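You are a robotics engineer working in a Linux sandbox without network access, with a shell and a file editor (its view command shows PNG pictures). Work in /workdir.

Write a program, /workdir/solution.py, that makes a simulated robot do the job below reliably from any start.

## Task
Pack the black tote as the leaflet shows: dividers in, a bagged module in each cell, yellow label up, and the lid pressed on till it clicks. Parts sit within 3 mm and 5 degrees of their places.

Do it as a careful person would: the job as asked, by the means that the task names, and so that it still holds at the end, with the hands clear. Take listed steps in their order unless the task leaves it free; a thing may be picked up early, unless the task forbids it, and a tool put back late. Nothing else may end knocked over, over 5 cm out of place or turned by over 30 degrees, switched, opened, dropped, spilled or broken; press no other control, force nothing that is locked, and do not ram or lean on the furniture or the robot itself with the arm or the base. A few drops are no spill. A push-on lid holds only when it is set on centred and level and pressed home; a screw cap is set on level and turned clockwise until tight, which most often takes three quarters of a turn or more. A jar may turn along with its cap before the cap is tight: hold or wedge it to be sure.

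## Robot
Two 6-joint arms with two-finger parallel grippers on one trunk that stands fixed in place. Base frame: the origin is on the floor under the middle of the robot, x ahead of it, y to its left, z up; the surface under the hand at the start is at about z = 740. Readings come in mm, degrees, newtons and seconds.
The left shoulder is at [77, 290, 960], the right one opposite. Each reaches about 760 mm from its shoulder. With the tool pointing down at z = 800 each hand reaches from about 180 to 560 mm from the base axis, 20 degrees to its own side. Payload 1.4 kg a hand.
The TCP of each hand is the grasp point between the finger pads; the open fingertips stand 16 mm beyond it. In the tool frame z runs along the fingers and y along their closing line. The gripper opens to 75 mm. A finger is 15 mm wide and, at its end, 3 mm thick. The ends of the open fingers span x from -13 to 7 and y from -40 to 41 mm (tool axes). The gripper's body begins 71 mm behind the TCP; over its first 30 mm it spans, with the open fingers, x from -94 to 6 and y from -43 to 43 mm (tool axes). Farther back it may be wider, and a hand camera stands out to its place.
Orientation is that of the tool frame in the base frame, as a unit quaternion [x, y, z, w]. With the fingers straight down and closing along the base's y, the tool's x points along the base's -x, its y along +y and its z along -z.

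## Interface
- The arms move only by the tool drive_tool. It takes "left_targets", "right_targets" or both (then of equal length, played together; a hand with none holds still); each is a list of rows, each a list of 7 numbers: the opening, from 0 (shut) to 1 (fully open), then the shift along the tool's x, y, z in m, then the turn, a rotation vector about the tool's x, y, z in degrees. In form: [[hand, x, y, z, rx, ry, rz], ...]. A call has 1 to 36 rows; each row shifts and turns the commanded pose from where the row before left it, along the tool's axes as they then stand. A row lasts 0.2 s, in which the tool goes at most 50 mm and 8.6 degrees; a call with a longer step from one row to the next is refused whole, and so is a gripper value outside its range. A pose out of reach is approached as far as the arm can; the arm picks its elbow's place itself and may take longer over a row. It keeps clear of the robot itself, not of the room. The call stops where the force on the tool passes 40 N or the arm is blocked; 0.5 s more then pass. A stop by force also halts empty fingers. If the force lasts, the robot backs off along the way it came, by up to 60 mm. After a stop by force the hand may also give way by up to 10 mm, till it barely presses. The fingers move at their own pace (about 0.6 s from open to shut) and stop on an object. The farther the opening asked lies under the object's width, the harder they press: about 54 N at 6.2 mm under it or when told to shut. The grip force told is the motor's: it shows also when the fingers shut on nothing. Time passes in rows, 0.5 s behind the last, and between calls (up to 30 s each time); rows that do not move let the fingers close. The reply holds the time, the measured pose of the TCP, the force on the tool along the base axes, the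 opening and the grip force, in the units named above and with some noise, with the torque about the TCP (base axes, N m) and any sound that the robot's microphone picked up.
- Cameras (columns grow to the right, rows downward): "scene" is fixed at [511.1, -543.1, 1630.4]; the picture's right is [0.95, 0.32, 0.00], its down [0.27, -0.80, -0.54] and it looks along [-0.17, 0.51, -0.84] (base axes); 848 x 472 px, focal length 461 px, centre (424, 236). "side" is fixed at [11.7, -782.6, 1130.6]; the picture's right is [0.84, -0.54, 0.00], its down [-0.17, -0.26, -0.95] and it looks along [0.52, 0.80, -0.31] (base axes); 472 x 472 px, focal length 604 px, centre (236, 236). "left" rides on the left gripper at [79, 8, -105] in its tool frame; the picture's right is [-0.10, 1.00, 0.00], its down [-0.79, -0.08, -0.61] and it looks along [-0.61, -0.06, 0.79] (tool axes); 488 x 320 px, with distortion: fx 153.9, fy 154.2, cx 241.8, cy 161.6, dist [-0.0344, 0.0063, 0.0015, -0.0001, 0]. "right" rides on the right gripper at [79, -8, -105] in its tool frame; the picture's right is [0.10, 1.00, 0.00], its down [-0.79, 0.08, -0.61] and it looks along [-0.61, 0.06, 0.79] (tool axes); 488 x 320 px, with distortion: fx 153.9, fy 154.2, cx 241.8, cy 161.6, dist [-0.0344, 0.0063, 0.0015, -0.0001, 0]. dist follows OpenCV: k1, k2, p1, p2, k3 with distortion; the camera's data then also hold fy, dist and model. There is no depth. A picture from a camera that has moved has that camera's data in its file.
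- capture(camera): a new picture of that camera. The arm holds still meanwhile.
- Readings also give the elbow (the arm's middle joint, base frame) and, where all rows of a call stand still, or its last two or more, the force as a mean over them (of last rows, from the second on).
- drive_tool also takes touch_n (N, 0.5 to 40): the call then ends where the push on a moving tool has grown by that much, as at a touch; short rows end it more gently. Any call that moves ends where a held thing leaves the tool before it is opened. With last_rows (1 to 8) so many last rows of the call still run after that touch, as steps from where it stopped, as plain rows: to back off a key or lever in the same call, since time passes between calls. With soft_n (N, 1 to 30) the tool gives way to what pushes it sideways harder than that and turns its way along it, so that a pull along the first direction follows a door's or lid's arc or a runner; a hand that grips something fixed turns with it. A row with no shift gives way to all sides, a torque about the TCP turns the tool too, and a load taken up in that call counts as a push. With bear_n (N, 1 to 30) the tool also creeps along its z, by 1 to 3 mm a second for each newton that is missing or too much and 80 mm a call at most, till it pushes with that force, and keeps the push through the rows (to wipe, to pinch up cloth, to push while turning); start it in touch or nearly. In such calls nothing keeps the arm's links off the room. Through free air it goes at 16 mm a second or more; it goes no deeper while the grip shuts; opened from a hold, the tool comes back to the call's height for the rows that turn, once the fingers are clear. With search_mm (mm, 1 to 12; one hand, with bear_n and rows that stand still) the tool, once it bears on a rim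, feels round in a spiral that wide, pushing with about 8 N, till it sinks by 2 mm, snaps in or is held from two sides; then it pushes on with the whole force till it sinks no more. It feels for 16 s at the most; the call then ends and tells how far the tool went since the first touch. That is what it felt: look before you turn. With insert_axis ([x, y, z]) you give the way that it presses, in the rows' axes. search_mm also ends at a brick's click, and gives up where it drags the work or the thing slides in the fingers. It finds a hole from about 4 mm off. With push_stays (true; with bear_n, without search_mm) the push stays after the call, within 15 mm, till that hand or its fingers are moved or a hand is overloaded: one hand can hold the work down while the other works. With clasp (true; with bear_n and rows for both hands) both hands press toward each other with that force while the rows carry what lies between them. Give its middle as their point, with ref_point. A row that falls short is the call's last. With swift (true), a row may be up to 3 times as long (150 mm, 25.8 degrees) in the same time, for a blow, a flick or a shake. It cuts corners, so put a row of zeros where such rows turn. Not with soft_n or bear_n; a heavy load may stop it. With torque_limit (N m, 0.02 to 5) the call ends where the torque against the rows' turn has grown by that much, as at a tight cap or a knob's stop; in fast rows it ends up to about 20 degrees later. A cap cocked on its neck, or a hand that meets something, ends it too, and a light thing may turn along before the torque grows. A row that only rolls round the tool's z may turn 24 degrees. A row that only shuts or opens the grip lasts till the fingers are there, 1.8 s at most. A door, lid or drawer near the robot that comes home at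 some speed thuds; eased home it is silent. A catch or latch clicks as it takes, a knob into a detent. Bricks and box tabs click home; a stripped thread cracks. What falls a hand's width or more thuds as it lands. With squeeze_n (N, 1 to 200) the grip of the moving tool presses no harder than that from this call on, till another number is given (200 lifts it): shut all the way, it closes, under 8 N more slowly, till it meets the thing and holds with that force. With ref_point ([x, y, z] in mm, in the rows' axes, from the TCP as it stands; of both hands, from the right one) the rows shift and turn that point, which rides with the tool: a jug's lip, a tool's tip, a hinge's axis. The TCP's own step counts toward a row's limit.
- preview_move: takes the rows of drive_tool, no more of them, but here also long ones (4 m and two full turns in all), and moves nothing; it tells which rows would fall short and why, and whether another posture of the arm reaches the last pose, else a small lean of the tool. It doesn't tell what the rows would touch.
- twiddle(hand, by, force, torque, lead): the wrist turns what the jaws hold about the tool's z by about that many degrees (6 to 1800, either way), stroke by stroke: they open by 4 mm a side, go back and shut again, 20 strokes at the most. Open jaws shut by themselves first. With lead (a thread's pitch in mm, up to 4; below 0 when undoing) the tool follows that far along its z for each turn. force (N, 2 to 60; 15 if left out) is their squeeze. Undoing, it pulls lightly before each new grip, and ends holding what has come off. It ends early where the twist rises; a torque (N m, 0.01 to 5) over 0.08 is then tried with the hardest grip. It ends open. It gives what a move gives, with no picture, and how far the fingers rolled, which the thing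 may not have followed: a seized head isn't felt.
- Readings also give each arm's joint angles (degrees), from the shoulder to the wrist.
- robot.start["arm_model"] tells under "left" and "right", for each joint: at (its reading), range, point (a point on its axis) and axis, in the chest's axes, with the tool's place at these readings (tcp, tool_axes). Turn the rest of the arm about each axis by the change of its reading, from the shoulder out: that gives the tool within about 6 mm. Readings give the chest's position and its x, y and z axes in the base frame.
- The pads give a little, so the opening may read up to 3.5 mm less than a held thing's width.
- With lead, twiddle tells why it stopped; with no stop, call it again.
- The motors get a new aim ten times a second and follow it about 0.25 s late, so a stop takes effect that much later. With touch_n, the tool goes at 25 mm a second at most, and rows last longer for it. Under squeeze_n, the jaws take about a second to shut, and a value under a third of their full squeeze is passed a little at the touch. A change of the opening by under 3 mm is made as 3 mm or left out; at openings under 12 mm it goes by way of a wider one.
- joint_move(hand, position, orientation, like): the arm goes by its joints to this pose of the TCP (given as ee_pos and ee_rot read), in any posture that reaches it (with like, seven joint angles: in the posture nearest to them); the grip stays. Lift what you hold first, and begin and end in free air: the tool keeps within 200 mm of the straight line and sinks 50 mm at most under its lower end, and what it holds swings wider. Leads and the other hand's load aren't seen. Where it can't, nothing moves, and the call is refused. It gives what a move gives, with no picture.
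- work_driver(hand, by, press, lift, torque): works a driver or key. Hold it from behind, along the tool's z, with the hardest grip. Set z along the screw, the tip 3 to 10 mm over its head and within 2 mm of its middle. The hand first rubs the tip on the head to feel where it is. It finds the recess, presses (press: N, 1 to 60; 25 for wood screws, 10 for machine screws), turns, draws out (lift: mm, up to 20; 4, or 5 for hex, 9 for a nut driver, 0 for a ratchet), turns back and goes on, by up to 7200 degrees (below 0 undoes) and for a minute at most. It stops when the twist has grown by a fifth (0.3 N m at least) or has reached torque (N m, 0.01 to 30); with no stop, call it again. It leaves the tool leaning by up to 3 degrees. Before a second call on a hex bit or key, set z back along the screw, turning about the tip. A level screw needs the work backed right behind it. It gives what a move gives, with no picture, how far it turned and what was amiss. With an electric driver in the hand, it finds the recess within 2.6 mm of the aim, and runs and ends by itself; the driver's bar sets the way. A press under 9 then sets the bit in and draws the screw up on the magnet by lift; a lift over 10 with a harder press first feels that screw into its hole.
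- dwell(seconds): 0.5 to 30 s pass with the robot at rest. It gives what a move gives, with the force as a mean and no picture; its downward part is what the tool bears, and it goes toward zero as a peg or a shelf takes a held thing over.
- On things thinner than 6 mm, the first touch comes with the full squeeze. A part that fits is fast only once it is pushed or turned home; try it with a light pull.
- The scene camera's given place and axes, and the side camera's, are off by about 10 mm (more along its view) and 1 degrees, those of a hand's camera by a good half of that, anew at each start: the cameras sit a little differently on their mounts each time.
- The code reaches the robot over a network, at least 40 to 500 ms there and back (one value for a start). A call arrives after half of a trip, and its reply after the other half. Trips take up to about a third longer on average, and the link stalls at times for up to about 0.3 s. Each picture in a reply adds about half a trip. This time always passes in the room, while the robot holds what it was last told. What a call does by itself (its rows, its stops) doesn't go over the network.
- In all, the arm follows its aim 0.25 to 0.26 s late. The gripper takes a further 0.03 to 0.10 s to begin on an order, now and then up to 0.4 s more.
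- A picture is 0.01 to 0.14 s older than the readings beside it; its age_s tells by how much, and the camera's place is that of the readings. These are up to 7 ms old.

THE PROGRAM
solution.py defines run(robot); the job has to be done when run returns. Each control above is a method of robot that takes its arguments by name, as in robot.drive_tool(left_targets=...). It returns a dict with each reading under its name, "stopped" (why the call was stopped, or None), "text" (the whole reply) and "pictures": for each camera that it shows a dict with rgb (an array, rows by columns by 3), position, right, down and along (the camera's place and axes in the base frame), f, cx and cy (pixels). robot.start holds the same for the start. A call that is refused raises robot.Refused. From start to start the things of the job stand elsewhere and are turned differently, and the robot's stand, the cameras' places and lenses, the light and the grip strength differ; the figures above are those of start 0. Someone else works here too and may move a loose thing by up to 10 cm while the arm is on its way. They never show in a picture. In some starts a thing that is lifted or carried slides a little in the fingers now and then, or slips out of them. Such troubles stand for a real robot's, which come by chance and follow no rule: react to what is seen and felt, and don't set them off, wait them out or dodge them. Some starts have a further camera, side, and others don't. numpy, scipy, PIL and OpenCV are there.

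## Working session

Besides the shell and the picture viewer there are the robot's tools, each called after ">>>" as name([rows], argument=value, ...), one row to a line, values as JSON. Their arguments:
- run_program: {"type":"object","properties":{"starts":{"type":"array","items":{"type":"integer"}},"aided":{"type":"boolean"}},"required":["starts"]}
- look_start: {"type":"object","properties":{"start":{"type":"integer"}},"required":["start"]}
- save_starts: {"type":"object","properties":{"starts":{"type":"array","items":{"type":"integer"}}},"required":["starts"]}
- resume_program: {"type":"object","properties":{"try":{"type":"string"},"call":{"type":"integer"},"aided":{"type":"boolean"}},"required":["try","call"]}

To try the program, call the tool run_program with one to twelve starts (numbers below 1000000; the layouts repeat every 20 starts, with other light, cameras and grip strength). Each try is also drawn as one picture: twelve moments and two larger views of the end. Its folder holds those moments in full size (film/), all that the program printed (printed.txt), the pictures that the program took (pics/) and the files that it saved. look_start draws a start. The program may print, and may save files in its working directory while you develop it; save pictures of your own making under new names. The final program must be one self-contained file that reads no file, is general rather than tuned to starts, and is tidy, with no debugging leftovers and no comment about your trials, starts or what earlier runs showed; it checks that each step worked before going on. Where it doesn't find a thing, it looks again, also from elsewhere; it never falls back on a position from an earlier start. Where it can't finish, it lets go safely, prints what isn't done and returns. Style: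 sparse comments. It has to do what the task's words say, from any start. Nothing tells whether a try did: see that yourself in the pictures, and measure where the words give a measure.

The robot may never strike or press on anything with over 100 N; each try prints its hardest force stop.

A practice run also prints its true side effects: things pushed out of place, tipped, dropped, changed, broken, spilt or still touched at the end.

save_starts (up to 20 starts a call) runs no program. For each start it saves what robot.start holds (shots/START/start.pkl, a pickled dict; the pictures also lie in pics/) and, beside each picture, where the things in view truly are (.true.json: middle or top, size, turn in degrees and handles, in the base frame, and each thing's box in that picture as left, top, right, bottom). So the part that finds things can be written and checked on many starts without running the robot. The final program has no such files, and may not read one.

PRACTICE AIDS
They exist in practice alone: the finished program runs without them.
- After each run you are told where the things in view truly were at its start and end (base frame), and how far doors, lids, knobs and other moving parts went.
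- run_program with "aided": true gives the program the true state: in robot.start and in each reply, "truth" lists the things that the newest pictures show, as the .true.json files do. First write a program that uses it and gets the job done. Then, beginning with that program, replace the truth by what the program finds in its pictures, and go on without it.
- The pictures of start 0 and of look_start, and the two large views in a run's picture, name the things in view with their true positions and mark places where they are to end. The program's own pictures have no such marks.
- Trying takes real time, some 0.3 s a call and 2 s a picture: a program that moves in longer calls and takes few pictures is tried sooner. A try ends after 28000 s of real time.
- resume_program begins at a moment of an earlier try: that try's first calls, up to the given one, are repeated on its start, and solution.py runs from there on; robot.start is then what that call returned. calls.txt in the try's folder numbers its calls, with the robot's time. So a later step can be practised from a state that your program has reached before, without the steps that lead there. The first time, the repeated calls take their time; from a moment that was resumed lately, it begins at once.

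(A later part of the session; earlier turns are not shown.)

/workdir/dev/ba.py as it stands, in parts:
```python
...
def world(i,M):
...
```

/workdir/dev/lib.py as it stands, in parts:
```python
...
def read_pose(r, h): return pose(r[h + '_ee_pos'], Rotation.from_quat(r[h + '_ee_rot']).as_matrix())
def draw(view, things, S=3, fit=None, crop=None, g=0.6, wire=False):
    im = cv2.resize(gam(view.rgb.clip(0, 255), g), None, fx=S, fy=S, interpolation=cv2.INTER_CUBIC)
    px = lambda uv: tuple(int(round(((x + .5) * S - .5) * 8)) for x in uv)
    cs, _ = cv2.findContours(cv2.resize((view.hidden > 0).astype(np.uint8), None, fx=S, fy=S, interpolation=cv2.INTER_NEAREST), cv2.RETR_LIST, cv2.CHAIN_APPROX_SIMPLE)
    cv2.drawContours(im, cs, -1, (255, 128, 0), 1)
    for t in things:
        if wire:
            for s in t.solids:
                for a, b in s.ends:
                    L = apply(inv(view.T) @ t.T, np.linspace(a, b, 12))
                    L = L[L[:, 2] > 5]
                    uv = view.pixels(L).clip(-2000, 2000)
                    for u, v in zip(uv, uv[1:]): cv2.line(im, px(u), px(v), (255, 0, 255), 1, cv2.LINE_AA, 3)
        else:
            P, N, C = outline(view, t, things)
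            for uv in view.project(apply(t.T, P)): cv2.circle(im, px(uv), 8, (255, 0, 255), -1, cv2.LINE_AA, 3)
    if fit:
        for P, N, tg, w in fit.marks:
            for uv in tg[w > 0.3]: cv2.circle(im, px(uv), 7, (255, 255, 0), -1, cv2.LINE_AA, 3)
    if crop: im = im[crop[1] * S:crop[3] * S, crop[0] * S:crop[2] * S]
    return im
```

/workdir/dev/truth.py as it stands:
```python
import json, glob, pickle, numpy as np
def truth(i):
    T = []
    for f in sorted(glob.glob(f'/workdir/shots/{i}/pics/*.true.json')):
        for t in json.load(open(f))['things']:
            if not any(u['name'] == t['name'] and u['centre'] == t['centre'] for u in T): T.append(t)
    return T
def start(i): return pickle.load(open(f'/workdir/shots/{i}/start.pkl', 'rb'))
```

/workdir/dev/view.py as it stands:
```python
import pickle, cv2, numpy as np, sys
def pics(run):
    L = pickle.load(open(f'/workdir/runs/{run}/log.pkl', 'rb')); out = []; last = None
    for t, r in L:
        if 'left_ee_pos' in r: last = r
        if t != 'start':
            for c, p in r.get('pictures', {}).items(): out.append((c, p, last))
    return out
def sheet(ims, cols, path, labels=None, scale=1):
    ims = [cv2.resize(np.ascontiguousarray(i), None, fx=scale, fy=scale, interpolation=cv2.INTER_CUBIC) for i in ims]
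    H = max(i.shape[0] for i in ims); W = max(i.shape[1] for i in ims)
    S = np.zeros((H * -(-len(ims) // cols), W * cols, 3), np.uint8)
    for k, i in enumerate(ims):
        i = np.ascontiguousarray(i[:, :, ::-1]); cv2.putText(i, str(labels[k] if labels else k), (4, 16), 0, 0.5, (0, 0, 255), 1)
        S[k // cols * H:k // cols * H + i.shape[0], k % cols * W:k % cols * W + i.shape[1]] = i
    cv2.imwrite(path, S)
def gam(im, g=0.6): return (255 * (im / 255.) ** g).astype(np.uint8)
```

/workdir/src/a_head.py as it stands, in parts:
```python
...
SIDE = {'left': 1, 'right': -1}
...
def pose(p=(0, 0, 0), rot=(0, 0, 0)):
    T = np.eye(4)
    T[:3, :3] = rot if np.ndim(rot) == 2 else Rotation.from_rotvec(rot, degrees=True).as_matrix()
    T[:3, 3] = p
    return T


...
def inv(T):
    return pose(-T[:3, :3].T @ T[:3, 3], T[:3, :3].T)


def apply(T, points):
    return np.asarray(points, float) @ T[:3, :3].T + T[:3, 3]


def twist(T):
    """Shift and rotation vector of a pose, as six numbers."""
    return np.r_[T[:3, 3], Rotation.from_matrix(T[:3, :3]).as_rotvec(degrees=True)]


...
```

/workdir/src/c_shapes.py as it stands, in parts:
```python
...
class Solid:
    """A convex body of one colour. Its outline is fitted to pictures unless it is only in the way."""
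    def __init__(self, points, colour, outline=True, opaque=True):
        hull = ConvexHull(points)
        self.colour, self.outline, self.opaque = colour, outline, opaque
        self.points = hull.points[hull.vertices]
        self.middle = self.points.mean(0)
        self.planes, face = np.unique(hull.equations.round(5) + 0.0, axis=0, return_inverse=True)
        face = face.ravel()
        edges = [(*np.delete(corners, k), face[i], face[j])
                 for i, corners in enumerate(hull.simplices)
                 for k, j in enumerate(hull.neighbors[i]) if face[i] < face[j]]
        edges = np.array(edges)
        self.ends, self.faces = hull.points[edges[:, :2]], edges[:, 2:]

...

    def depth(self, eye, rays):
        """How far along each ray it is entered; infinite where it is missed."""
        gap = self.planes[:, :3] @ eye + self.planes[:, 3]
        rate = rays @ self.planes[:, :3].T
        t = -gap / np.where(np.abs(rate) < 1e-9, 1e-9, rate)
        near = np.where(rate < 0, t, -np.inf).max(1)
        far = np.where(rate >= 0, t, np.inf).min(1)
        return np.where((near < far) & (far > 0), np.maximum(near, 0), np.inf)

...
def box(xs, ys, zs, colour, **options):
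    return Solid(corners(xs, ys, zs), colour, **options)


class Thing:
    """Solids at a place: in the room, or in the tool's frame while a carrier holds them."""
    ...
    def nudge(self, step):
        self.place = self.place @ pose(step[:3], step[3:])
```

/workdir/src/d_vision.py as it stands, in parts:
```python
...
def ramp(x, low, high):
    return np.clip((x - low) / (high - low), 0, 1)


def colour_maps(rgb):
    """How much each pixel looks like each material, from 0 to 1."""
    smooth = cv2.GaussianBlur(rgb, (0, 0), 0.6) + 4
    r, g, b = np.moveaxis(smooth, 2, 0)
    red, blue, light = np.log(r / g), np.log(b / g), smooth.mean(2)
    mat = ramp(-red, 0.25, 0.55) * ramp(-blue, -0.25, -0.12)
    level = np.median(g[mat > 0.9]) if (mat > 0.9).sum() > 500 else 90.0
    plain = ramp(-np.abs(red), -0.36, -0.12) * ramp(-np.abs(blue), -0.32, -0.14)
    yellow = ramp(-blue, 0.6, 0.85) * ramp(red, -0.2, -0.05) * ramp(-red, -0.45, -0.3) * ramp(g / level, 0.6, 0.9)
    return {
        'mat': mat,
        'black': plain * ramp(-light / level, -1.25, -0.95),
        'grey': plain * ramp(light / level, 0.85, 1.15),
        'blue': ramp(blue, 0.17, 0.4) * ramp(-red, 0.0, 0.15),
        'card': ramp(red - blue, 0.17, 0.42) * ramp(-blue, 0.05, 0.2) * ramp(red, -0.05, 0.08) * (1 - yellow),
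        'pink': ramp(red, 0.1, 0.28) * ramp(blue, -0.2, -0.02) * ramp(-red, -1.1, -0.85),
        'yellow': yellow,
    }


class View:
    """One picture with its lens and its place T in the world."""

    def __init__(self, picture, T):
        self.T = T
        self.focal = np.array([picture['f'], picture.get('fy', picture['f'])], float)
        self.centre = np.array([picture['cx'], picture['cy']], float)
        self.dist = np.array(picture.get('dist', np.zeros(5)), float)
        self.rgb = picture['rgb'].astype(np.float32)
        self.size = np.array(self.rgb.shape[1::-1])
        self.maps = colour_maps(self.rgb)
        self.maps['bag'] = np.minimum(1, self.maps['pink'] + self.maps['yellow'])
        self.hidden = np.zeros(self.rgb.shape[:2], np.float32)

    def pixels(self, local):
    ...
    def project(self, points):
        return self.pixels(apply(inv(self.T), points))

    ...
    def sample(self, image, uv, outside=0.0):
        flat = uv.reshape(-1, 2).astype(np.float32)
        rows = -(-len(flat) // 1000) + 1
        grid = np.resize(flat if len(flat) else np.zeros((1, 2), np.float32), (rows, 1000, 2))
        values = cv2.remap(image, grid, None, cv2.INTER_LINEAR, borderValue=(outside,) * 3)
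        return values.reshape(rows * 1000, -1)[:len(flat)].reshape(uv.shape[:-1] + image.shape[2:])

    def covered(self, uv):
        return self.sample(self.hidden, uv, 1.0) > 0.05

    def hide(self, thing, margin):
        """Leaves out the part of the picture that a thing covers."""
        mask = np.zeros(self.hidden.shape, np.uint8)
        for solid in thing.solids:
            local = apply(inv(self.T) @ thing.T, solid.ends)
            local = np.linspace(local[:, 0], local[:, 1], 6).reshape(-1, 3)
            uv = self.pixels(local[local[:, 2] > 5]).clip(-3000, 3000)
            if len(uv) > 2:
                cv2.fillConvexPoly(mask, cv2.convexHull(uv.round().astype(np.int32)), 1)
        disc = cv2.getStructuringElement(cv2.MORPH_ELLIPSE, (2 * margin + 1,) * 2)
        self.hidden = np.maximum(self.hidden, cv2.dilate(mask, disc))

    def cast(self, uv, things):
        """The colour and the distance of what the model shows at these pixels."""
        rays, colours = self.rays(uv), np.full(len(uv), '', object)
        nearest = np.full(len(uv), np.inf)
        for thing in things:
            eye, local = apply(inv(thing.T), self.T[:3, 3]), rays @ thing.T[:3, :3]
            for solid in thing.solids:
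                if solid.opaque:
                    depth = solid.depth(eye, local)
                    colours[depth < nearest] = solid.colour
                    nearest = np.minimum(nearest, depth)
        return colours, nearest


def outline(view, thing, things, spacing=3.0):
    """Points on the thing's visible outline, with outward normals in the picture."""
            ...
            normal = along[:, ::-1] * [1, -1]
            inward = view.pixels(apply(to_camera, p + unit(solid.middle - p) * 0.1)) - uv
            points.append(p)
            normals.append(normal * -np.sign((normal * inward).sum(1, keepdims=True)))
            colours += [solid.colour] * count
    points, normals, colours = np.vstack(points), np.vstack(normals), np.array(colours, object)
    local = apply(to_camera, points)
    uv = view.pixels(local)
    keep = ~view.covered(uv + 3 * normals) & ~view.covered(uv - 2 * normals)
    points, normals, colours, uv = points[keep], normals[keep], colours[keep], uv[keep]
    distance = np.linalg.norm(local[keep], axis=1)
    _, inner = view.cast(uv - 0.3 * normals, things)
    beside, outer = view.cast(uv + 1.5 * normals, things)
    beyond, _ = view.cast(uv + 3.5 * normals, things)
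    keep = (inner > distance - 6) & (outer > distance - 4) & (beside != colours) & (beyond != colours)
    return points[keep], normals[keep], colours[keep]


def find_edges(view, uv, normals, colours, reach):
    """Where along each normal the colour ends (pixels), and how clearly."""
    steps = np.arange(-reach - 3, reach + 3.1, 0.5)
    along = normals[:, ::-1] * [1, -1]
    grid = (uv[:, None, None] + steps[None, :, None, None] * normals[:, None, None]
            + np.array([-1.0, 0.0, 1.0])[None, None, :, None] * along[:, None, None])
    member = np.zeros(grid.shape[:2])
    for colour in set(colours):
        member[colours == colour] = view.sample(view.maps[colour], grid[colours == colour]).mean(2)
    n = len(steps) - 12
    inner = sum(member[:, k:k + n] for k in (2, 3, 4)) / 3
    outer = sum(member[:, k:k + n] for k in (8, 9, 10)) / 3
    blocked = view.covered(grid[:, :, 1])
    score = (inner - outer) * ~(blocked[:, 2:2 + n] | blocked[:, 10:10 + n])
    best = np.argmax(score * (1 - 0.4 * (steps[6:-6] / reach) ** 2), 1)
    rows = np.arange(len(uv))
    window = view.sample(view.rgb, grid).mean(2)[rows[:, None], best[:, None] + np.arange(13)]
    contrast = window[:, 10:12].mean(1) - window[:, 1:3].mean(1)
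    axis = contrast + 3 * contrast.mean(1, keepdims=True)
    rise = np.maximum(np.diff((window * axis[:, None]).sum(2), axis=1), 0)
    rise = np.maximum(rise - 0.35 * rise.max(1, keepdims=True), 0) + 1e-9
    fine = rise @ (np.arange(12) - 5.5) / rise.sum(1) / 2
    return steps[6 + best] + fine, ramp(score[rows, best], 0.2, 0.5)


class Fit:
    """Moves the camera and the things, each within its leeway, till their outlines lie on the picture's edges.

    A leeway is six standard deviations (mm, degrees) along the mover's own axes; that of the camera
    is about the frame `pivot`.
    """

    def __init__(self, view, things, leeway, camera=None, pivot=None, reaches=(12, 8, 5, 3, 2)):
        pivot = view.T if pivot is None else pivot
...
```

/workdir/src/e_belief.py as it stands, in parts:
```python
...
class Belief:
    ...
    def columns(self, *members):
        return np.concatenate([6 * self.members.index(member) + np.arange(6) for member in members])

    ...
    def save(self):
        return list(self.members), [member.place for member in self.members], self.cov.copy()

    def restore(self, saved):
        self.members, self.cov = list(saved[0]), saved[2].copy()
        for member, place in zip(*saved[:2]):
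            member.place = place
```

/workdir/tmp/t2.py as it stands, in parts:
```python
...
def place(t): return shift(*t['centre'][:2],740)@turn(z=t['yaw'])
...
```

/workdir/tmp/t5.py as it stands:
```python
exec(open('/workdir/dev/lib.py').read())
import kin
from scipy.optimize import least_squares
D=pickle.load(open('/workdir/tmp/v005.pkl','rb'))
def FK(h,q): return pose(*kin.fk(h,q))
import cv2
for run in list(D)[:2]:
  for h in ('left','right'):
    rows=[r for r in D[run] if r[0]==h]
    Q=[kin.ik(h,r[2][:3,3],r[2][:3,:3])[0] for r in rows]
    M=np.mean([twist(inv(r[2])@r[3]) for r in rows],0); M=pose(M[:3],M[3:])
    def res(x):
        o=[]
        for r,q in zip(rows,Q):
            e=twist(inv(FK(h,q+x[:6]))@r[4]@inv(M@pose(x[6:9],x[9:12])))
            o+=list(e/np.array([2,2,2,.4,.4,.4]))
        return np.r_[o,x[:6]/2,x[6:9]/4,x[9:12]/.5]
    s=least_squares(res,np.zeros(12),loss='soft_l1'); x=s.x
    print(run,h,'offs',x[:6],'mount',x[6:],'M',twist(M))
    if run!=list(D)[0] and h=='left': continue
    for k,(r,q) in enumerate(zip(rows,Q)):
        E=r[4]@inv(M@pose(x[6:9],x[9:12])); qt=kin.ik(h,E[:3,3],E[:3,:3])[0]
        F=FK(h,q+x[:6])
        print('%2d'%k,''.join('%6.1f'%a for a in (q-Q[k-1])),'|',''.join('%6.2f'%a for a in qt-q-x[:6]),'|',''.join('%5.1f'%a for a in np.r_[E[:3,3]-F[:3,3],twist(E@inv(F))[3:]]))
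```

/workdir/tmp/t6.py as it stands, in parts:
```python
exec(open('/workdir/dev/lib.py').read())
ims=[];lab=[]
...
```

View /workdir/tmp/z.png

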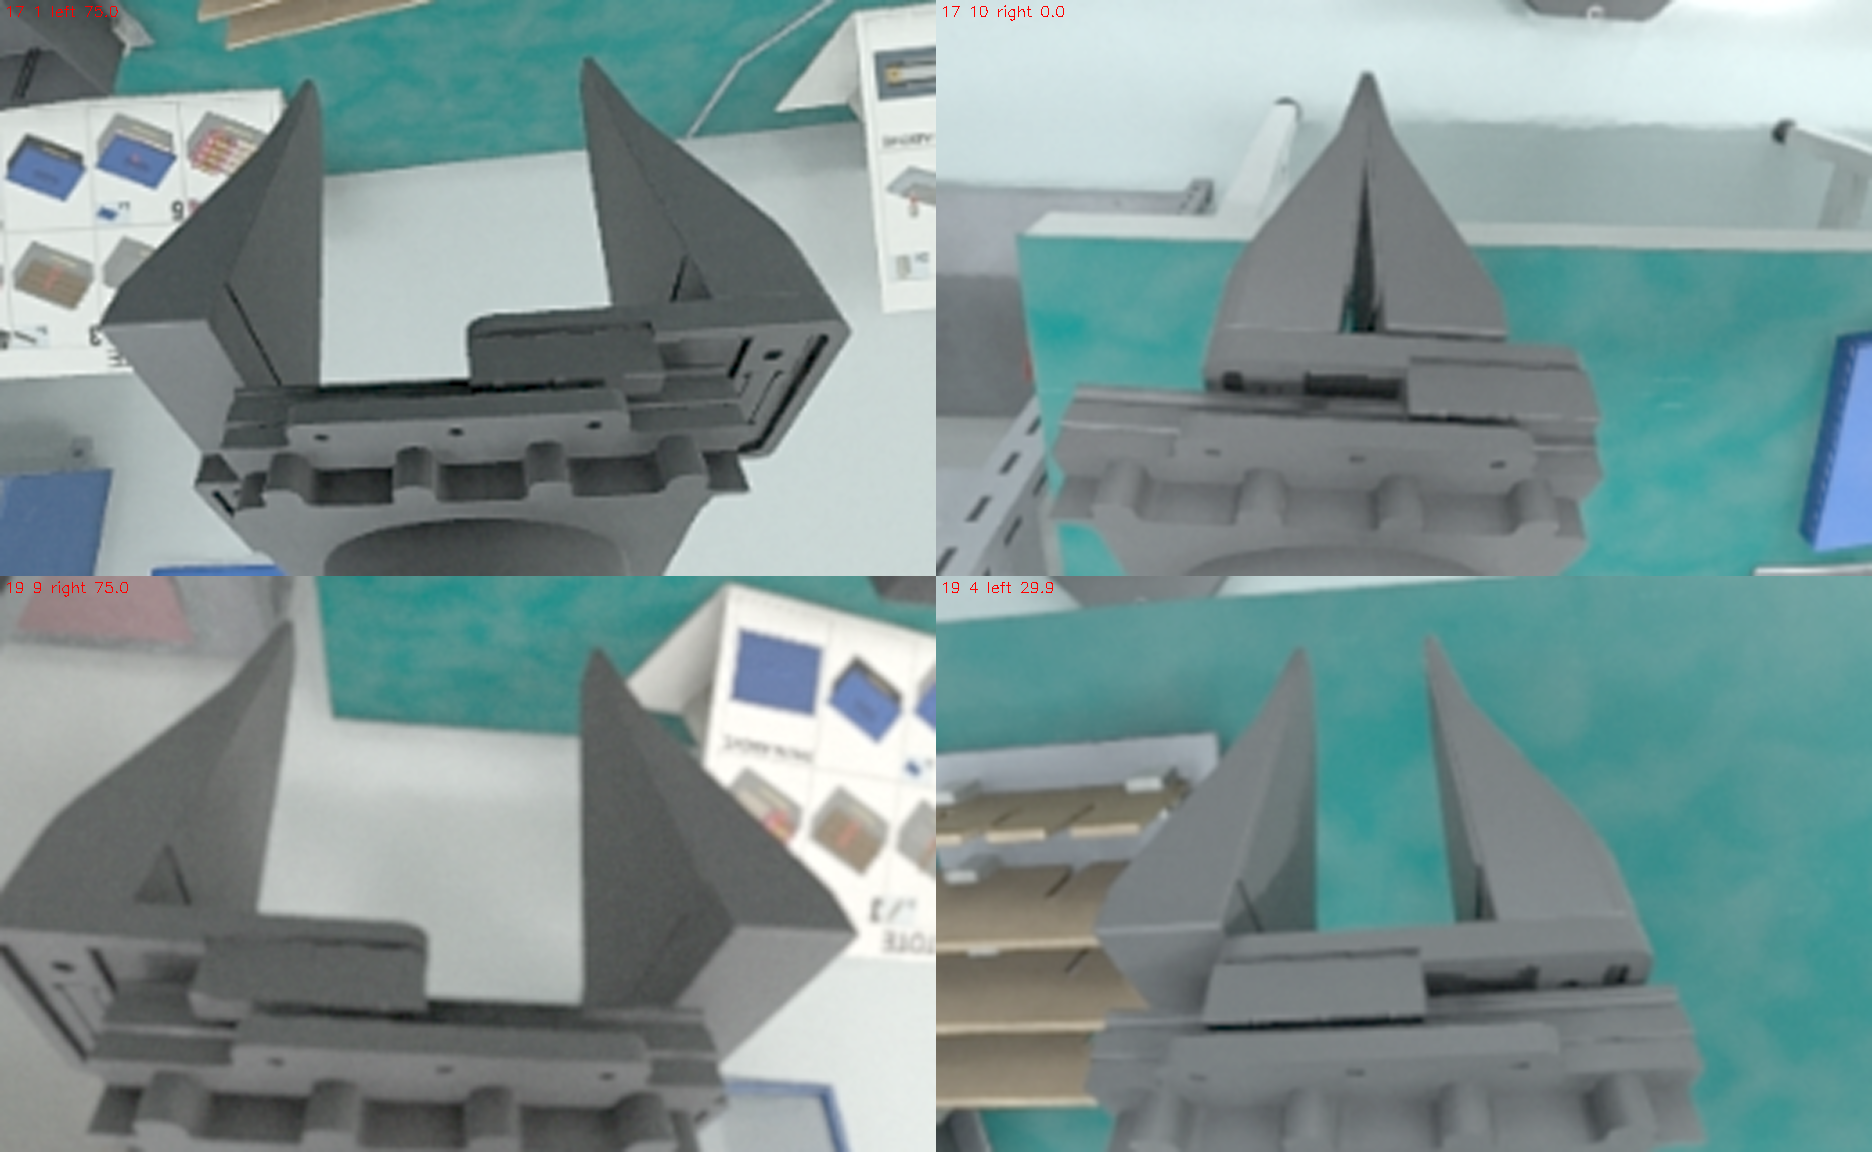

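```bash
cd /workdir && python3 - <<'E'
s=open('src/d_vision.py').read()
s=s[:s.index('class Fit:')].rstrip()+'\n'
s=s.replace('''    """One picture with its lens and its place T in the world."""

    def __init__(self, picture, T):
        self.T = T
''','''    """The newest picture of a hand's camera; it holds till that arm moves."""

    def __init__(self, picture, camera):
        self.camera = camera
''')
s=s.replace('''        self.maps['bag'] = np.minimum(1, self.maps['pink'] + self.maps['yellow'])
        self.hidden = np.zeros(self.rgb.shape[:2], np.float32)
''','''        self.hidden = {False: np.zeros(self.rgb.shape[:2], np.float32)}
        self.hidden[True] = self.hidden[False].copy()

    @property
    def T(self):
        return self.camera.T
''')
s=s.replace('''    def covered(self, uv):
        return self.sample(self.hidden, uv, 1.0) > 0.05

    def hide(self, thing, margin):
        """Leaves out the part of the picture that a thing covers."""
        mask = np.zeros(self.hidden.shape, np.uint8)
        for solid in thing.solids:
            local = apply(inv(self.T) @ thing.T, solid.ends)
''','''    def covered(self, uv, thing=None):
        return self.sample(self.hidden[thing is not None and thing.carrier is self.camera.carrier], uv, 1.0) > 0.05

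    def hide(self, solids, T, margin, in_hand=False):
        """Leaves out what these solids cover: for things in the room and, if asked, for those in the hand."""
        mask = np.zeros(self.rgb.shape[:2], np.uint8)
        for solid in solids:
            local = apply(inv(self.T) @ T, solid.ends)
''')
s=s.replace('''        self.hidden = np.maximum(self.hidden, cv2.dilate(mask, disc))
''','''        for key in {False, in_hand}:
            self.hidden[key] = np.maximum(self.hidden[key], cv2.dilate(mask, disc))
''')
s=s.replace('''        for thing in things:
            eye, local = apply(inv(thing.T), self.T[:3, 3]), rays @ thing.T[:3, :3]
            for solid in thing.solids:
                if solid.opaque:
                    depth = solid.depth(eye, local)
                    colours[depth < nearest] = solid.colour
                    nearest = np.minimum(nearest, depth)
''','''        for thing in things:
            back = inv(thing.T)
            eye, local = apply(back, self.T[:3, 3]), rays @ back[:3, :3].T
            for solid in thing.solids:
                near = np.flatnonzero(local @ (solid.middle - eye) > solid.cone(eye))
                if solid.opaque and len(near):
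                    depth = solid.depth(eye, local[near])
                    colours[near[depth < nearest[near]]] = solid.colour
                    nearest[near] = np.minimum(nearest[near], depth)
''')
s=s.replace("keep = ~view.covered(uv + 3 * normals) & ~view.covered(uv - 2 * normals)","keep = ~view.covered(uv + 3 * normals, thing) & ~view.covered(uv - 2 * normals, thing)")
s=s.replace("def find_edges(view, uv, normals, colours, reach):","def find_edges(view, thing, uv, normals, colours, reach):")
s=s.replace("blocked = view.covered(grid[:, :, 1])","blocked = view.covered(grid[:, :, 1], thing)")
s=s.replace('''    return {
        'mat': mat,''','''    pink = ramp(red, 0.1, 0.28) * ramp(blue, -0.2, -0.02) * ramp(-red, -1.1, -0.85)
    return {
        'mat': mat,
        'finger': plain * ramp(-light / level, -1.7, -1.2),''')
s=s.replace('''        'pink': ramp(red, 0.1, 0.28) * ramp(blue, -0.2, -0.02) * ramp(-red, -1.1, -0.85),
''','''        'bag': np.minimum(1, pink + yellow),
''')
open('src/d_vision.py','w').write(s)
s=open('src/c_shapes.py').read()
s=s.replace('''        self.planes, face''','''        self.radius = np.linalg.norm(self.points - self.middle, axis=1).max()
        self.planes, face''')
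s=s.replace('''    def depth(self''','''    def cone(self, eye):
        """A ray can meet it only if it gets this far toward its middle."""
        clear = np.sum((self.middle - eye) ** 2) - self.radius ** 2
        return np.sqrt(clear) if clear > 0 else -np.inf

    def depth(self''')
open('src/c_shapes.py','w').write(s)
E
cat >> src/e_belief.py <<'E'

    def spread(self, thing):
        """The thing's twist along its own axes for each estimated number."""
        rates = np.zeros((6, len(self.cov)))
        rates[:, self.columns(thing)] = np.eye(6)
        if thing.carrier:
            back, lever = thing.place[:3, :3].T, np.radians(np.cross(np.eye(3), thing.place[:3, 3]).T)
            carried = np.block([[back, back @ lever], [0 * back, back]])
            rates[:, self.columns(thing.carrier.sag)] = carried
            rates[:, self.columns(thing.carrier.offsets)] = carried @ thing.carrier.jacobian
        return rates

    def fit(self, view, fitted, things, reaches):
        """Corrects all members till the fitted things' outlines lie on the picture's edges.

        Gives for each fitted thing how many points of its outline were met, and how many are in view.
        """
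        saved, one = self.save(), np.eye(len(self.cov))
        step, found = np.zeros(len(one)), {}
        for reach in reaches:
            marks = {}
            for thing in fitted:
                points, normals, colours = outline(view, thing, things)
                uv = view.project(apply(thing.T, points))
                offset, weight = find_edges(view, thing, uv, normals, colours, reach)
                marks[thing] = points, normals, uv + offset[:, None] * normals, weight
            for scale in np.maximum(0.45, reach * np.array([0.5, 0.25, 0.15])):
                normal, pull = 0 * one, np.zeros(len(one))
                for thing, (points, normals, target, weight) in marks.items():
                    miss, rates = residuals(view, thing, points, normals, target)
                    rates = rates @ np.vstack([self.spread(view.camera), self.spread(thing)])
                    trust = weight / (1 + (miss / scale) ** 2) ** 2 / (2 * scale) ** 2 / (1 + weight.sum() / 80)
                    normal += rates.T @ (rates * trust[:, None])
                    pull += rates.T @ (trust * miss)
                    found[thing] = int(((weight > 0.3) & (np.abs(miss) < 1.2)).sum()), len(miss)
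                step = self.cov @ np.linalg.solve(one + normal @ self.cov, pull + normal @ step)
                self.restore(saved)
                for member, own in zip(self.members, step.reshape(-1, 6)):
                    member.nudge(own)
        self.cov = np.linalg.solve(one + self.cov @ normal, self.cov)
        self.cov = (self.cov + self.cov.T) / 2
        return found


def residuals(view, thing, points, normals, target):
    """Pixels from the outline to the edges, and their rates for twists of the camera and of the thing."""
    to_camera = inv(view.T) @ thing.T
    local = apply(to_camera, points)
    uv = view.pixels(local)
    slope = np.stack([((view.pixels(local + 0.01 * e) - uv) * normals).sum(1) for e in np.eye(3)], 1) * 100
    own = slope @ to_camera[:3, :3]
    rates = np.hstack([-slope, -np.radians(np.cross(local, slope)), own, np.radians(np.cross(points, own))])
    return ((target - uv) * normals).sum(1), rates
E
python3 - <<'E'
s=open('/workdir/dev/lib.py').read()
s=s.replace("(view.hidden > 0)","(view.hidden[False] > 0)").replace("def draw(view, things, S=3, fit=None, crop=None, g=0.6, wire=False):","def draw(view, things, S=3, allthings=None, crop=None, g=0.6, wire=False):")
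s=s.replace("""            P, N, C = outline(view, t, things)
            for uv in view.project(apply(t.T, P)): cv2.circle(im, px(uv), 8, (255, 0, 255), -1, cv2.LINE_AA, 3)
    if fit:
        for P, N, tg, w in fit.marks:
            for uv in tg[w > 0.3]: cv2.circle(im, px(uv), 7, (255, 255, 0), -1, cv2.LINE_AA, 3)
""","""            P, N, C = outline(view, t, allthings or things)
            U = view.project(apply(t.T, P)); o, w = find_edges(view, t, U, N, C, 2)
            for uv, ok in zip(U, (w > 0.3) & (abs(o) < 1.2)): cv2.circle(im, px(uv), 3 * S, (0, 255, 255) if ok else (255, 0, 0), -1, cv2.LINE_AA, 3)
""")
open('/workdir/dev/lib.py','w').write(s)
E
cat > dev/fingerfit.py <<'E'
exec(open('/workdir/dev/lib.py').read())
from scipy.optimize import least_squares
NOM={'left':pose([79.3,7.8,-104.8],[-28.4,-31.3,91.7]),'right':pose([79.2,-7.9,-104.8],[-30.6,-27.7,81.1])}
# rows: z, front x, thickness, back x, inner y
TAB=np.array([[16,7,1.5,-4,0],[-5,7,5,-20,0],[-40,7,20,-55,1.5],[-55,7,24,-70,2.5]],float)
def finger(tab,gap):
    S=[]
    for s in (1,-1):
        sec=[[(f,s*(gap/2+c),z),(f,s*(gap/2+t),z),(b,s*(gap/2+c),z),(b,s*(gap/2+c+0.5*(t-c)),z)] for z,f,t,b,c in tab]
        S+=[Solid(a+b,'finger') for a,b in zip(sec,sec[1:])]
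    return S
class Hand: tool=np.eye(4)
cams={}
for run in ('006_start17','006_start19','006_start12','006_start5','005_start7','005_start11','005_start27'):
    P=pics(run)
    for h in SIDE:
        Q=[p for p in P if p[0]==h]
        if run<'006': Q=Q[-8::2]
        H=Hand(); cam=Thing(place=NOM[h],carrier=H); V=[]
        for c,p,l in Q:
            v=View(p,cam); v.maps={'finger':v.maps['finger']}; v.gap=l[h+'_finger_gap']; V.append(v)
        cams[run,h]=(cam,V)
def body(gap): return [box((-94,8),110,(-160,-55),'finger')]
def lines(tab,gap):
    L=[]
    for s in (1,-1):
        L.append(np.array([(f,s*(gap/2+t),z) for z,f,t,b,c in tab])); L.append(np.array([(b,s*(gap/2+c),z) for z,f,t,b,c in tab]))
        z,f,t,b,c=tab[0]; L.append(np.array([(f,s*(gap/2+c),z),(f,s*(gap/2+t),z)]))
    return L
free=np.zeros(TAB.shape,bool); free[:,2:]=1; free[1:3,0]=1; free[1:,1]=1; free[0,4]=0
sig=np.tile([6,0.7,3,8,1.],(4,1))
tab=TAB.copy()
for it,reach in enumerate((12,10,8,6,4,3,2,2,2)):
    N=free.sum()+6*len(cams); Hh=np.zeros((N,N)); g=np.zeros(N); tot=[]; cnt=[]
    M={}
    for ci,(key,(cam,V)) in enumerate(cams.items()):
        for v in V:
            v.hidden[True][:]=0; v.hide(body(v.gap),np.eye(4),2,True)
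            gk=round(v.gap*2)/2
            if gk not in M:
                M[gk]=[finger(tab,gk)]
                for j in np.flatnonzero(free):
                    t2=tab.copy(); t2.flat[j]+=0.02; M[gk].append(finger(t2,gk))
            full=Thing('f',M[gk][0],carrier=cam.carrier); n=0;m=0
            for si,s in enumerate(full.solids):
                one=Thing('f',[s],carrier=cam.carrier)
                Pp,Nn,C=outline(v,one,[full],2.0)
                if not len(Pp): continue
                uv=v.project(Pp); off,w=find_edges(v,one,uv,Nn,C,reach)
                miss,rates=residuals(v,one,Pp,Nn,uv+off[:,None]*Nn)
                a,b=s.ends[:,0],s.ends[:,1]
                tt=np.clip(((Pp[:,None]-a)*(b-a)).sum(2)/((b-a)**2).sum(1),0,1)
                e=np.linalg.norm(a+tt[...,None]*(b-a)-Pp[:,None],axis=2).argmin(1); tt=tt[np.arange(len(Pp)),e][:,None]
                Jp=[]
                for mm in M[gk][1:]:
                    Q=mm[si].points; mv=lambda X:Q[np.linalg.norm(X[:,None]-Q,axis=2).argmin(1)]-X
                    Jp.append(((mv(a[e])*(1-tt)+mv(b[e])*tt)*rates[:,6:9]).sum(1)/0.02)
                sc=max(0.5,reach*0.3); n+=((w>.3)&(abs(miss)<1.2)).sum(); m+=len(w); tot+=list(miss[(w>.3)&(abs(miss)<1.5)]); w=w/(1+(miss/sc)**2)**2/(2*sc)**2/4
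                cols=np.r_[0:free.sum(),free.sum()+6*ci:free.sum()+6*ci+6]; J=np.hstack([np.array(Jp).T,rates[:,:6]])
                Hh[np.ix_(cols,cols)]+=J.T@(J*w[:,None]); g[cols]+=J.T@(w*miss)
            cnt.append(n/max(m,1))
    s=np.r_[sig[free]*(0.1 if it<1 else 1),np.tile([4,4,4,.6,.6,.6],len(cams))]
    x0=np.r_[(tab-TAB)[free],np.concatenate([twist(inv(NOM[k[1]])@c.place) for k,(c,V) in cams.items()])]
    dx=np.linalg.solve(Hh+np.diag(1/s**2),g-x0/s**2)
    tab[free]+=dx[:free.sum()]
    for d,(c,V) in zip(dx[free.sum():].reshape(-1,6),cams.values()): c.nudge(d)
    print(reach,np.std(tot).round(2),np.percentile(cnt,[5,25,50,75]))
print(tab)
E_=[]
for k,(c,V) in cams.items():
    e=np.r_[c.place[:3,3]-NOM[k[1]][:3,3],twist(c.place@inv(NOM[k[1]]))[3:]]; E_.append(e); print(k,e)
print(np.mean(E_,0),np.std(E_,0))
pickle.dump((tab,{k:c.place for k,(c,V) in cams.items()}),open('/workdir/tmp/fing.pkl','wb'))
ims=[]
for key,k in ((('006_start17','left'),1),(('006_start17','right'),2),(('006_start19','right'),1),(('006_start19','left'),4)):
    v=cams[key][1][k]; ims.append(draw(v,[Thing('f',finger(tab,v.gap),carrier=v.camera.carrier)],S=3,crop=(120,125,380,285)))
sheet(ims,2,'/workdir/tmp/z.png')
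E
time python3 dev/fingerfit.py
```

```text
12 0.86 [0.   0.07 0.2  0.27]
10 0.73 [0.04 0.28 0.46 0.59]
8 0.66 [0.22 0.4  0.56 0.73]
6 0.62 [0.42 0.55 0.64 0.77]
4 0.54 [0.46 0.62 0.72 0.83]
3 0.5 [0.47 0.63 0.73 0.85]
2 0.48 [0.49 0.63 0.74 0.86]
2 0.47 [0.46 0.63 0.72 0.87]
2 0.46 [0.45 0.63 0.73 0.87]
[[ 16.     7.     3.09  -4.4    0.  ]
 [ -3.16   6.14   5.7  -19.3   -0.18]
 [-36.01   6.93  18.09 -50.87   2.5 ]
 [-55.     7.17  25.7  -70.     2.6 ]]
('006_start17', 'left') [ 6.41 -1.91 -8.47  0.03  0.    0.07]
('006_start17', 'right') [ 6.18  1.76 -6.25  0.01  0.   -0.16]
('006_start19', 'left') [ 0.04  1.44 -0.17 -0.01 -0.07 -0.04]
('006_start19', 'right') [-2.33 -0.11  0.77  0.29 -0.13 -0.12]
('006_start12', 'left') [-8.93  5.51  1.74 -0.3  -0.07  0.12]
('006_start12', 'right') [-1.35 -2.77 -1.96 -0.11  0.04  0.01]
('006_start5', 'left') [ 3.87  2.48 -1.61  0.24 -0.13  0.06]
('006_start5', 'right') [-4.38 -0.47  8.49 -0.08  0.35 -0.06]
('005_start7', 'left') [ 6.77 -4.08 -4.13  0.14  0.12  0.22]
('005_start7', 'right') [ 0.37 -2.77  0.58 -0.45 -0.04  0.37]
('005_start11', 'left') [-3.62 -3.18  5.3   0.2  -0.13  0.07]
('005_start11', 'right') [ 3.97 -1.97 -0.42  0.04  0.04  0.  ]
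('005_start27', 'left') [ 6.75 -3.63  3.17 -0.06  0.25  0.29]
('005_start27', 'right') [-1.07  3.18  4.37  0.2   0.05 -0.27]
[ 0.9  -0.47  0.1   0.01  0.02  0.04] [4.71 2.83 4.37 0.2  0.14 0.17]
real	0m22.640s
user	0m22.400s
sys	0m0.387s
```

View /workdir/tmp/z.png

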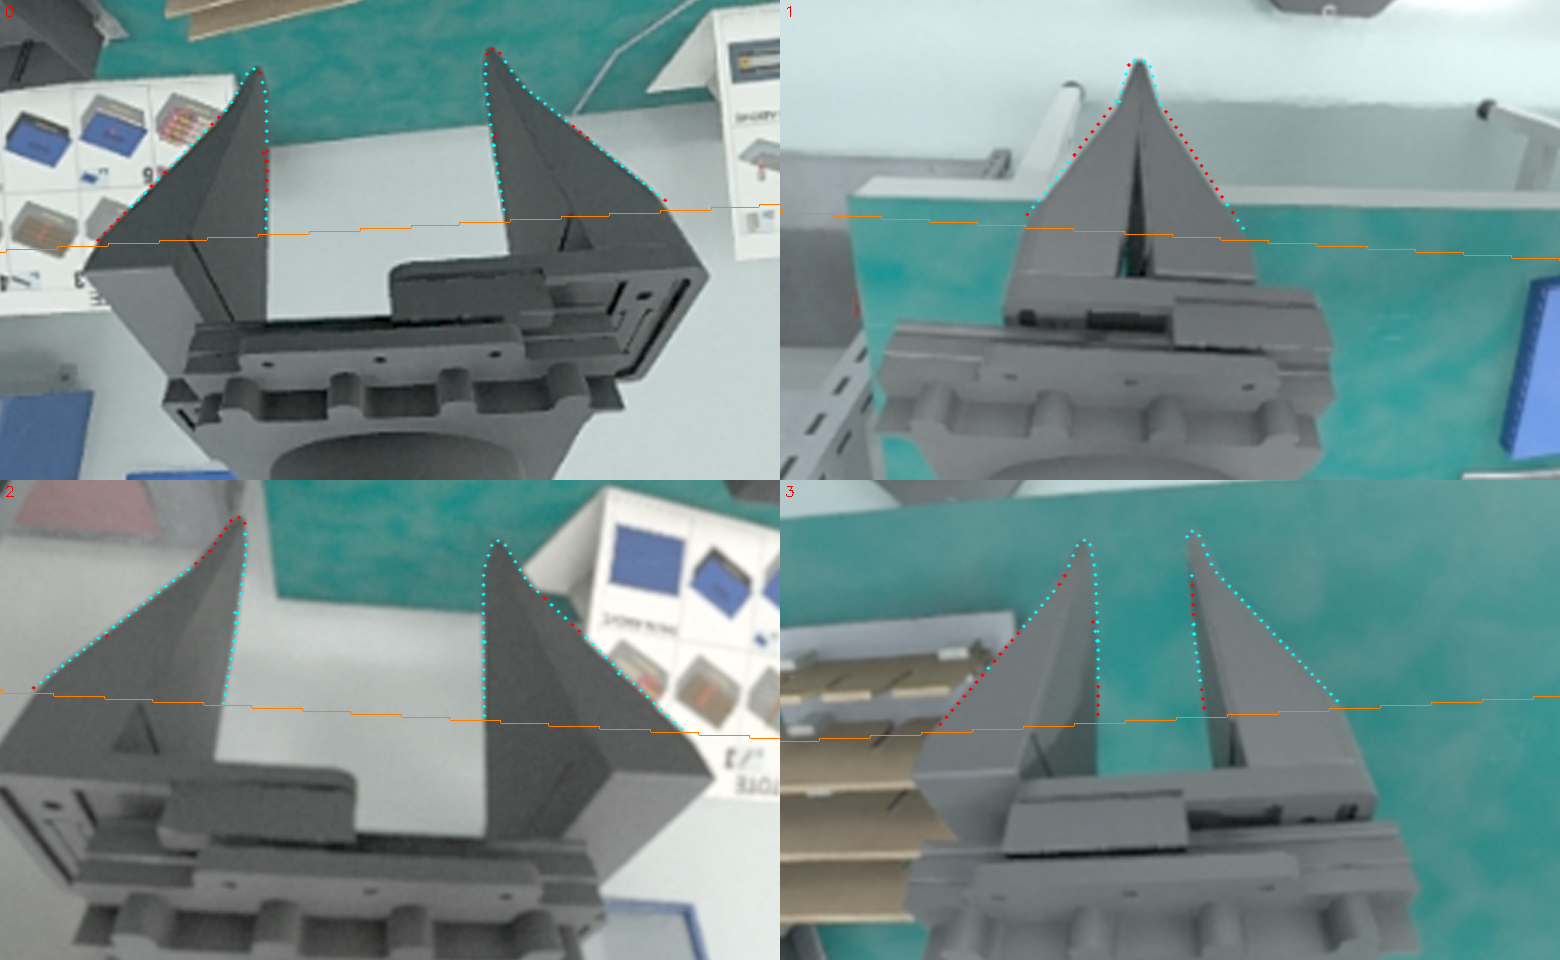

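```bash
cd /workdir && python3 - <<'E'
s=open('dev/fingerfit.py').read()
s=s.replace("TAB=np.array([[16,7,1.5,-4,0],[-5,7,5,-20,0],[-40,7,20,-55,1.5],[-55,7,24,-70,2.5]],float)","TAB=np.array([[16,7,2.5,-4,0],[-4,7,5.5,-19,0],[-25,7,13,-39,1],[-46,7,21,-58,2],[-62,7,24,-72,2.5]],float)")
s=s.replace("0.5*(t-c)","0.98*(t-c)").replace("for c,p,l in Q:\n","for c,p,l in Q:\n            if l[h+'_finger_gap']<5: continue\n")
s=s.replace("return [box((-94,8),110,(-160,-55),'finger')]","return [box((-94,9),47,(-160,-63),'finger'),box((-94,-40),70,(-160,-60),'finger')]")
s=s.replace("free[1:3,0]=1","free[1:,0]=1").replace("(4,1))","(5,1))").replace("(12,10,8,6,4,3,2,2,2)","(14,12,10,8,8,6,6,4,4,3,3,2,2,2)").replace("'right'),2)","'right'),3)").replace("'left'),4)","'left'),3)")
open('dev/fingerfit.py','w').write(s)
E
time python3 dev/fingerfit.py | tail -24; sed -i 's/for run in list(D)\[:2\]/for run in list(D)/; s/^    print(run,h,.offs.*/    print(run,h,M[:3,:3]@x[6:9],M[:3,:3]@x[9:12]); continue/' tmp/t5.py; python3 tmp/t5.py
```

```text
3 0.48 [0.42 0.57 0.7  0.8 ]
2 0.47 [0.42 0.58 0.7  0.8 ]
2 0.46 [0.41 0.59 0.69 0.79]
2 0.45 [0.41 0.59 0.69 0.8 ]
[[ 16.     7.     2.71  -3.1    0.  ]
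 [  2.82   6.53   5.38 -14.67  -0.21]
 [-12.81   6.85   8.5  -30.03   1.02]
 [-44.14   6.81  21.92 -57.74   2.73]
 [-60.82   7.26  25.46 -72.05   2.66]]
('006_start17', 'left') [ 4.87 -1.82 -4.79  0.22  0.17  0.1 ]
('006_start17', 'right') [ 6.49  1.7  -6.93 -0.04 -0.   -0.15]
('006_start19', 'left') [ 0.05  1.86 -0.59  0.07 -0.01  0.07]
('006_start19', 'right') [-2.11 -0.09  0.15  0.28 -0.1  -0.08]
('006_start12', 'left') [-8.97  5.7   1.77 -0.27 -0.01  0.18]
('006_start12', 'right') [-1.26 -2.75 -2.15 -0.11  0.08  0.03]
('006_start5', 'left') [ 4.09  2.75 -2.29  0.32 -0.1   0.09]
('006_start5', 'right') [-4.31 -0.48  8.49 -0.06  0.35 -0.06]
('005_start7', 'left') [ 7.03 -4.06 -4.56  0.14  0.13  0.23]
('005_start7', 'right') [ 0.53 -2.79  0.09 -0.47  0.03  0.4 ]
('005_start11', 'left') [-3.6  -3.14  5.54  0.22 -0.18  0.06]
('005_start11', 'right') [ 4.24 -1.93 -1.04  0.01  0.06  0.06]
('005_start27', 'left') [ 7.   -3.55  3.25 -0.03  0.15  0.3 ]
('005_start27', 'right') [-2.74  3.41  9.07 -0.56  0.21 -0.06]
[ 0.81 -0.37  0.43 -0.02  0.06  0.08] [4.75 2.9  4.62 0.26 0.13 0.15]
005_start7 left [ 7.37 -4.91  0.78] [-0.05  0.62  0.03]
005_start7 right [-0.72  0.31  0.27] [-0.09  0.22  0.05]
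005_start11 left [-2.56 -3.46  5.85] [ 0.1  -0.3   0.04]
005_start11 right [ 4.69 -0.77 -1.27] [ 0.43 -0.1  -0.11]
005_start27 left [ 6.95 -4.93  5.3 ] [-0.18  0.35  0.04]
005_start27 right [-3.16  7.18  5.14] [-0.35  0.17 -0.09]
real	0m44.060s
user	0m43.899s
sys	0m0.314s
```

View /workdir/tmp/z.png

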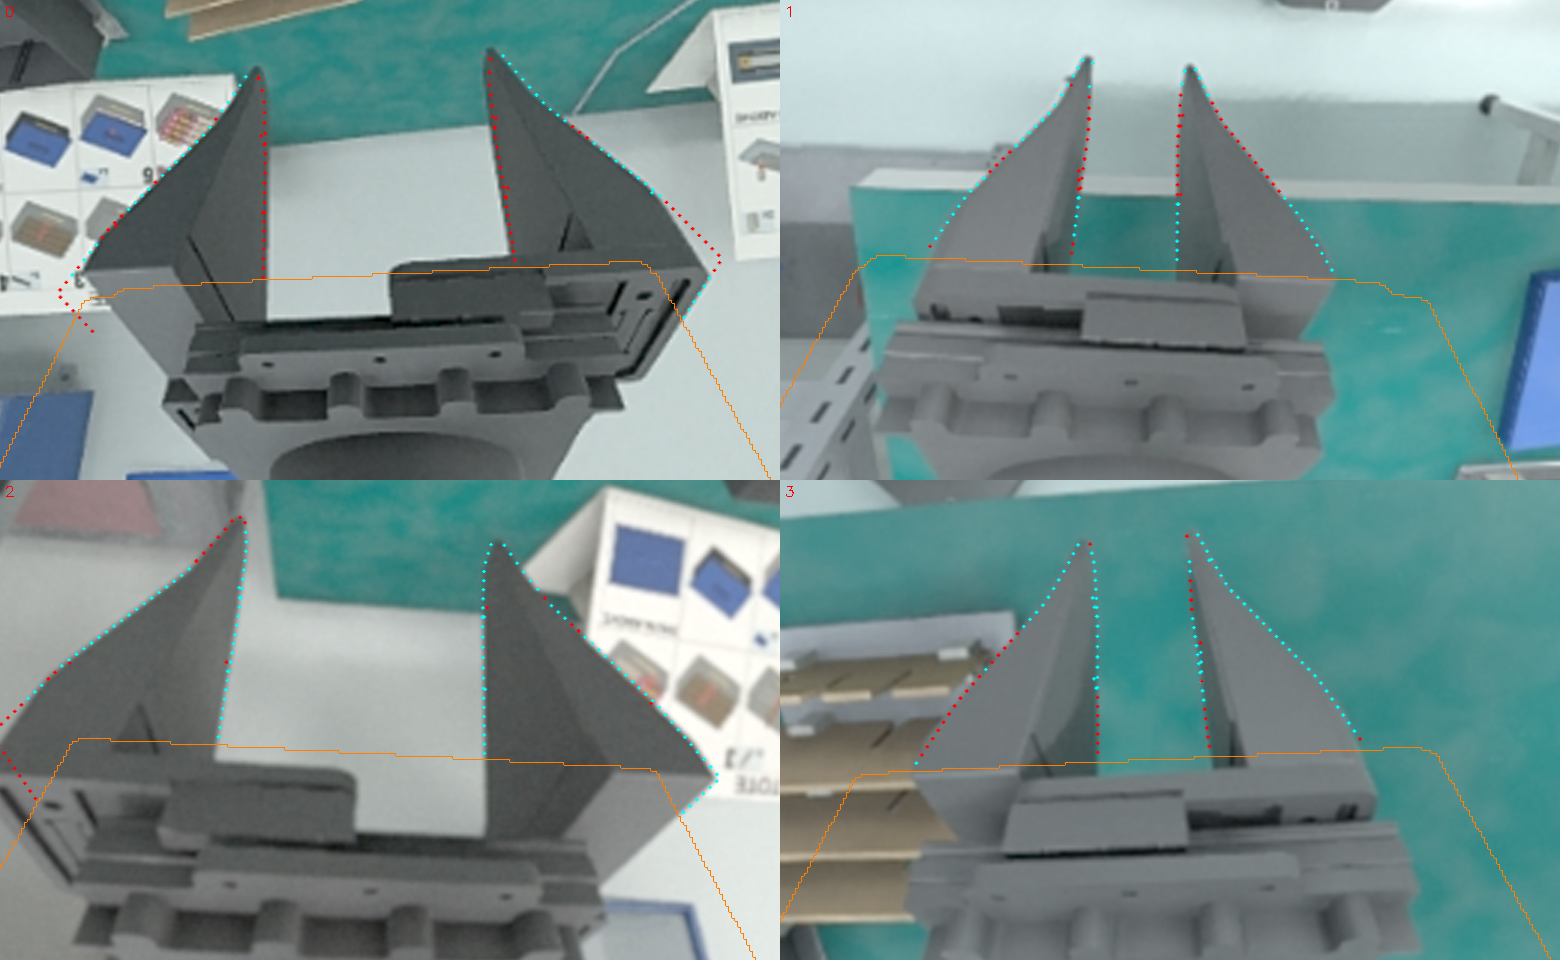

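```bash
cd /workdir && cat > tmp/t8.py <<'E'
exec(open('/workdir/dev/fingerfit.py').read().split("free=np.zeros")[0].replace("v.maps={'finger':v.maps['finger']}; ","m=v.maps['mat']>.9; v.level=np.median(v.rgb[...,1][m]+4) if m.sum()>500 else 90; v.maps=None; "))
tab,M=pickle.load(open('/workdir/tmp/fing.pkl','rb'))
for key,(cam,V) in cams.items():
    cam.place=M[key]; o=[]
    for v in V:
        v.hide(finger(tab,v.gap),np.eye(4),0); m=cv2.erode(v.hidden[False],np.ones((7,7)))>0
        s=cv2.GaussianBlur(v.rgb,(0,0),.6)[m]+4
        o.append([v.level,*np.percentile(s.mean(1)/v.level,[3,50,97]),*np.percentile(np.log(s[:,0]/s[:,1]),[3,97]),*np.percentile(np.log(s[:,2]/s[:,1]),[3,97])])
    o=np.array(o); print(key[0][-2:],key[1][0],o.min(0),o.max(0)[:4])
E
python3 tmp/t8.py
```

```text
17 l [83.    0.25  0.46  0.77 -0.56 -0.07 -0.04  0.02] [98.    0.31  0.7   1.3 ]
17 r [107.     0.25   0.45   0.77  -0.25  -0.06  -0.01   0.03] [116.     0.37   0.62   0.89]
19 l [94.    0.29  0.52  0.81 -0.3  -0.08 -0.02  0.04] [105.     0.38   0.71   0.87]
19 r [84.    0.27  0.54  0.8  -0.11 -0.01 -0.05  0.  ] [95.    0.37  0.67  1.02]
12 l [90.    0.29  0.56  0.91 -0.18 -0.01 -0.09 -0.03] [103.     0.41   0.8    1.04]
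12 r [90.    0.27  0.55  0.88 -0.12 -0.04 -0.06 -0.02] [101.     0.4    0.73   1.01]
t5 l [71.    0.28  0.52  0.94 -0.22  0.02 -0.1   0.02] [82.    0.38  0.84  1.19]
t5 r [93.    0.23  0.49  0.82 -0.25 -0.02 -0.02  0.03] [109.     0.4    0.66   0.97]
t7 l [75.    0.28  0.45  0.94 -0.11  0.01 -0.09 -0.01] [93.    0.38  0.63  1.42]
t7 r [54.    0.22  0.35  0.72 -0.23 -0.   -0.16 -0.  ] [68.    0.27  0.45  1.38]
11 l [75.    0.36  0.53  1.04  0.    0.06 -0.13 -0.06] [94.    0.39  0.62  1.56]
11 r [62.    0.31  0.45  0.81 -0.11  0.04 -0.17 -0.04] [85.    0.33  0.53  1.3 ]
27 l [60.    0.3   0.52  1.1  -0.16 -0.05 -0.05  0.03] [79.    0.37  0.55  1.7 ]
27 r [61.    0.32  0.48  0.85 -0.16  0.   -0.08  0.03] [70.    0.36  0.58  1.04]
```

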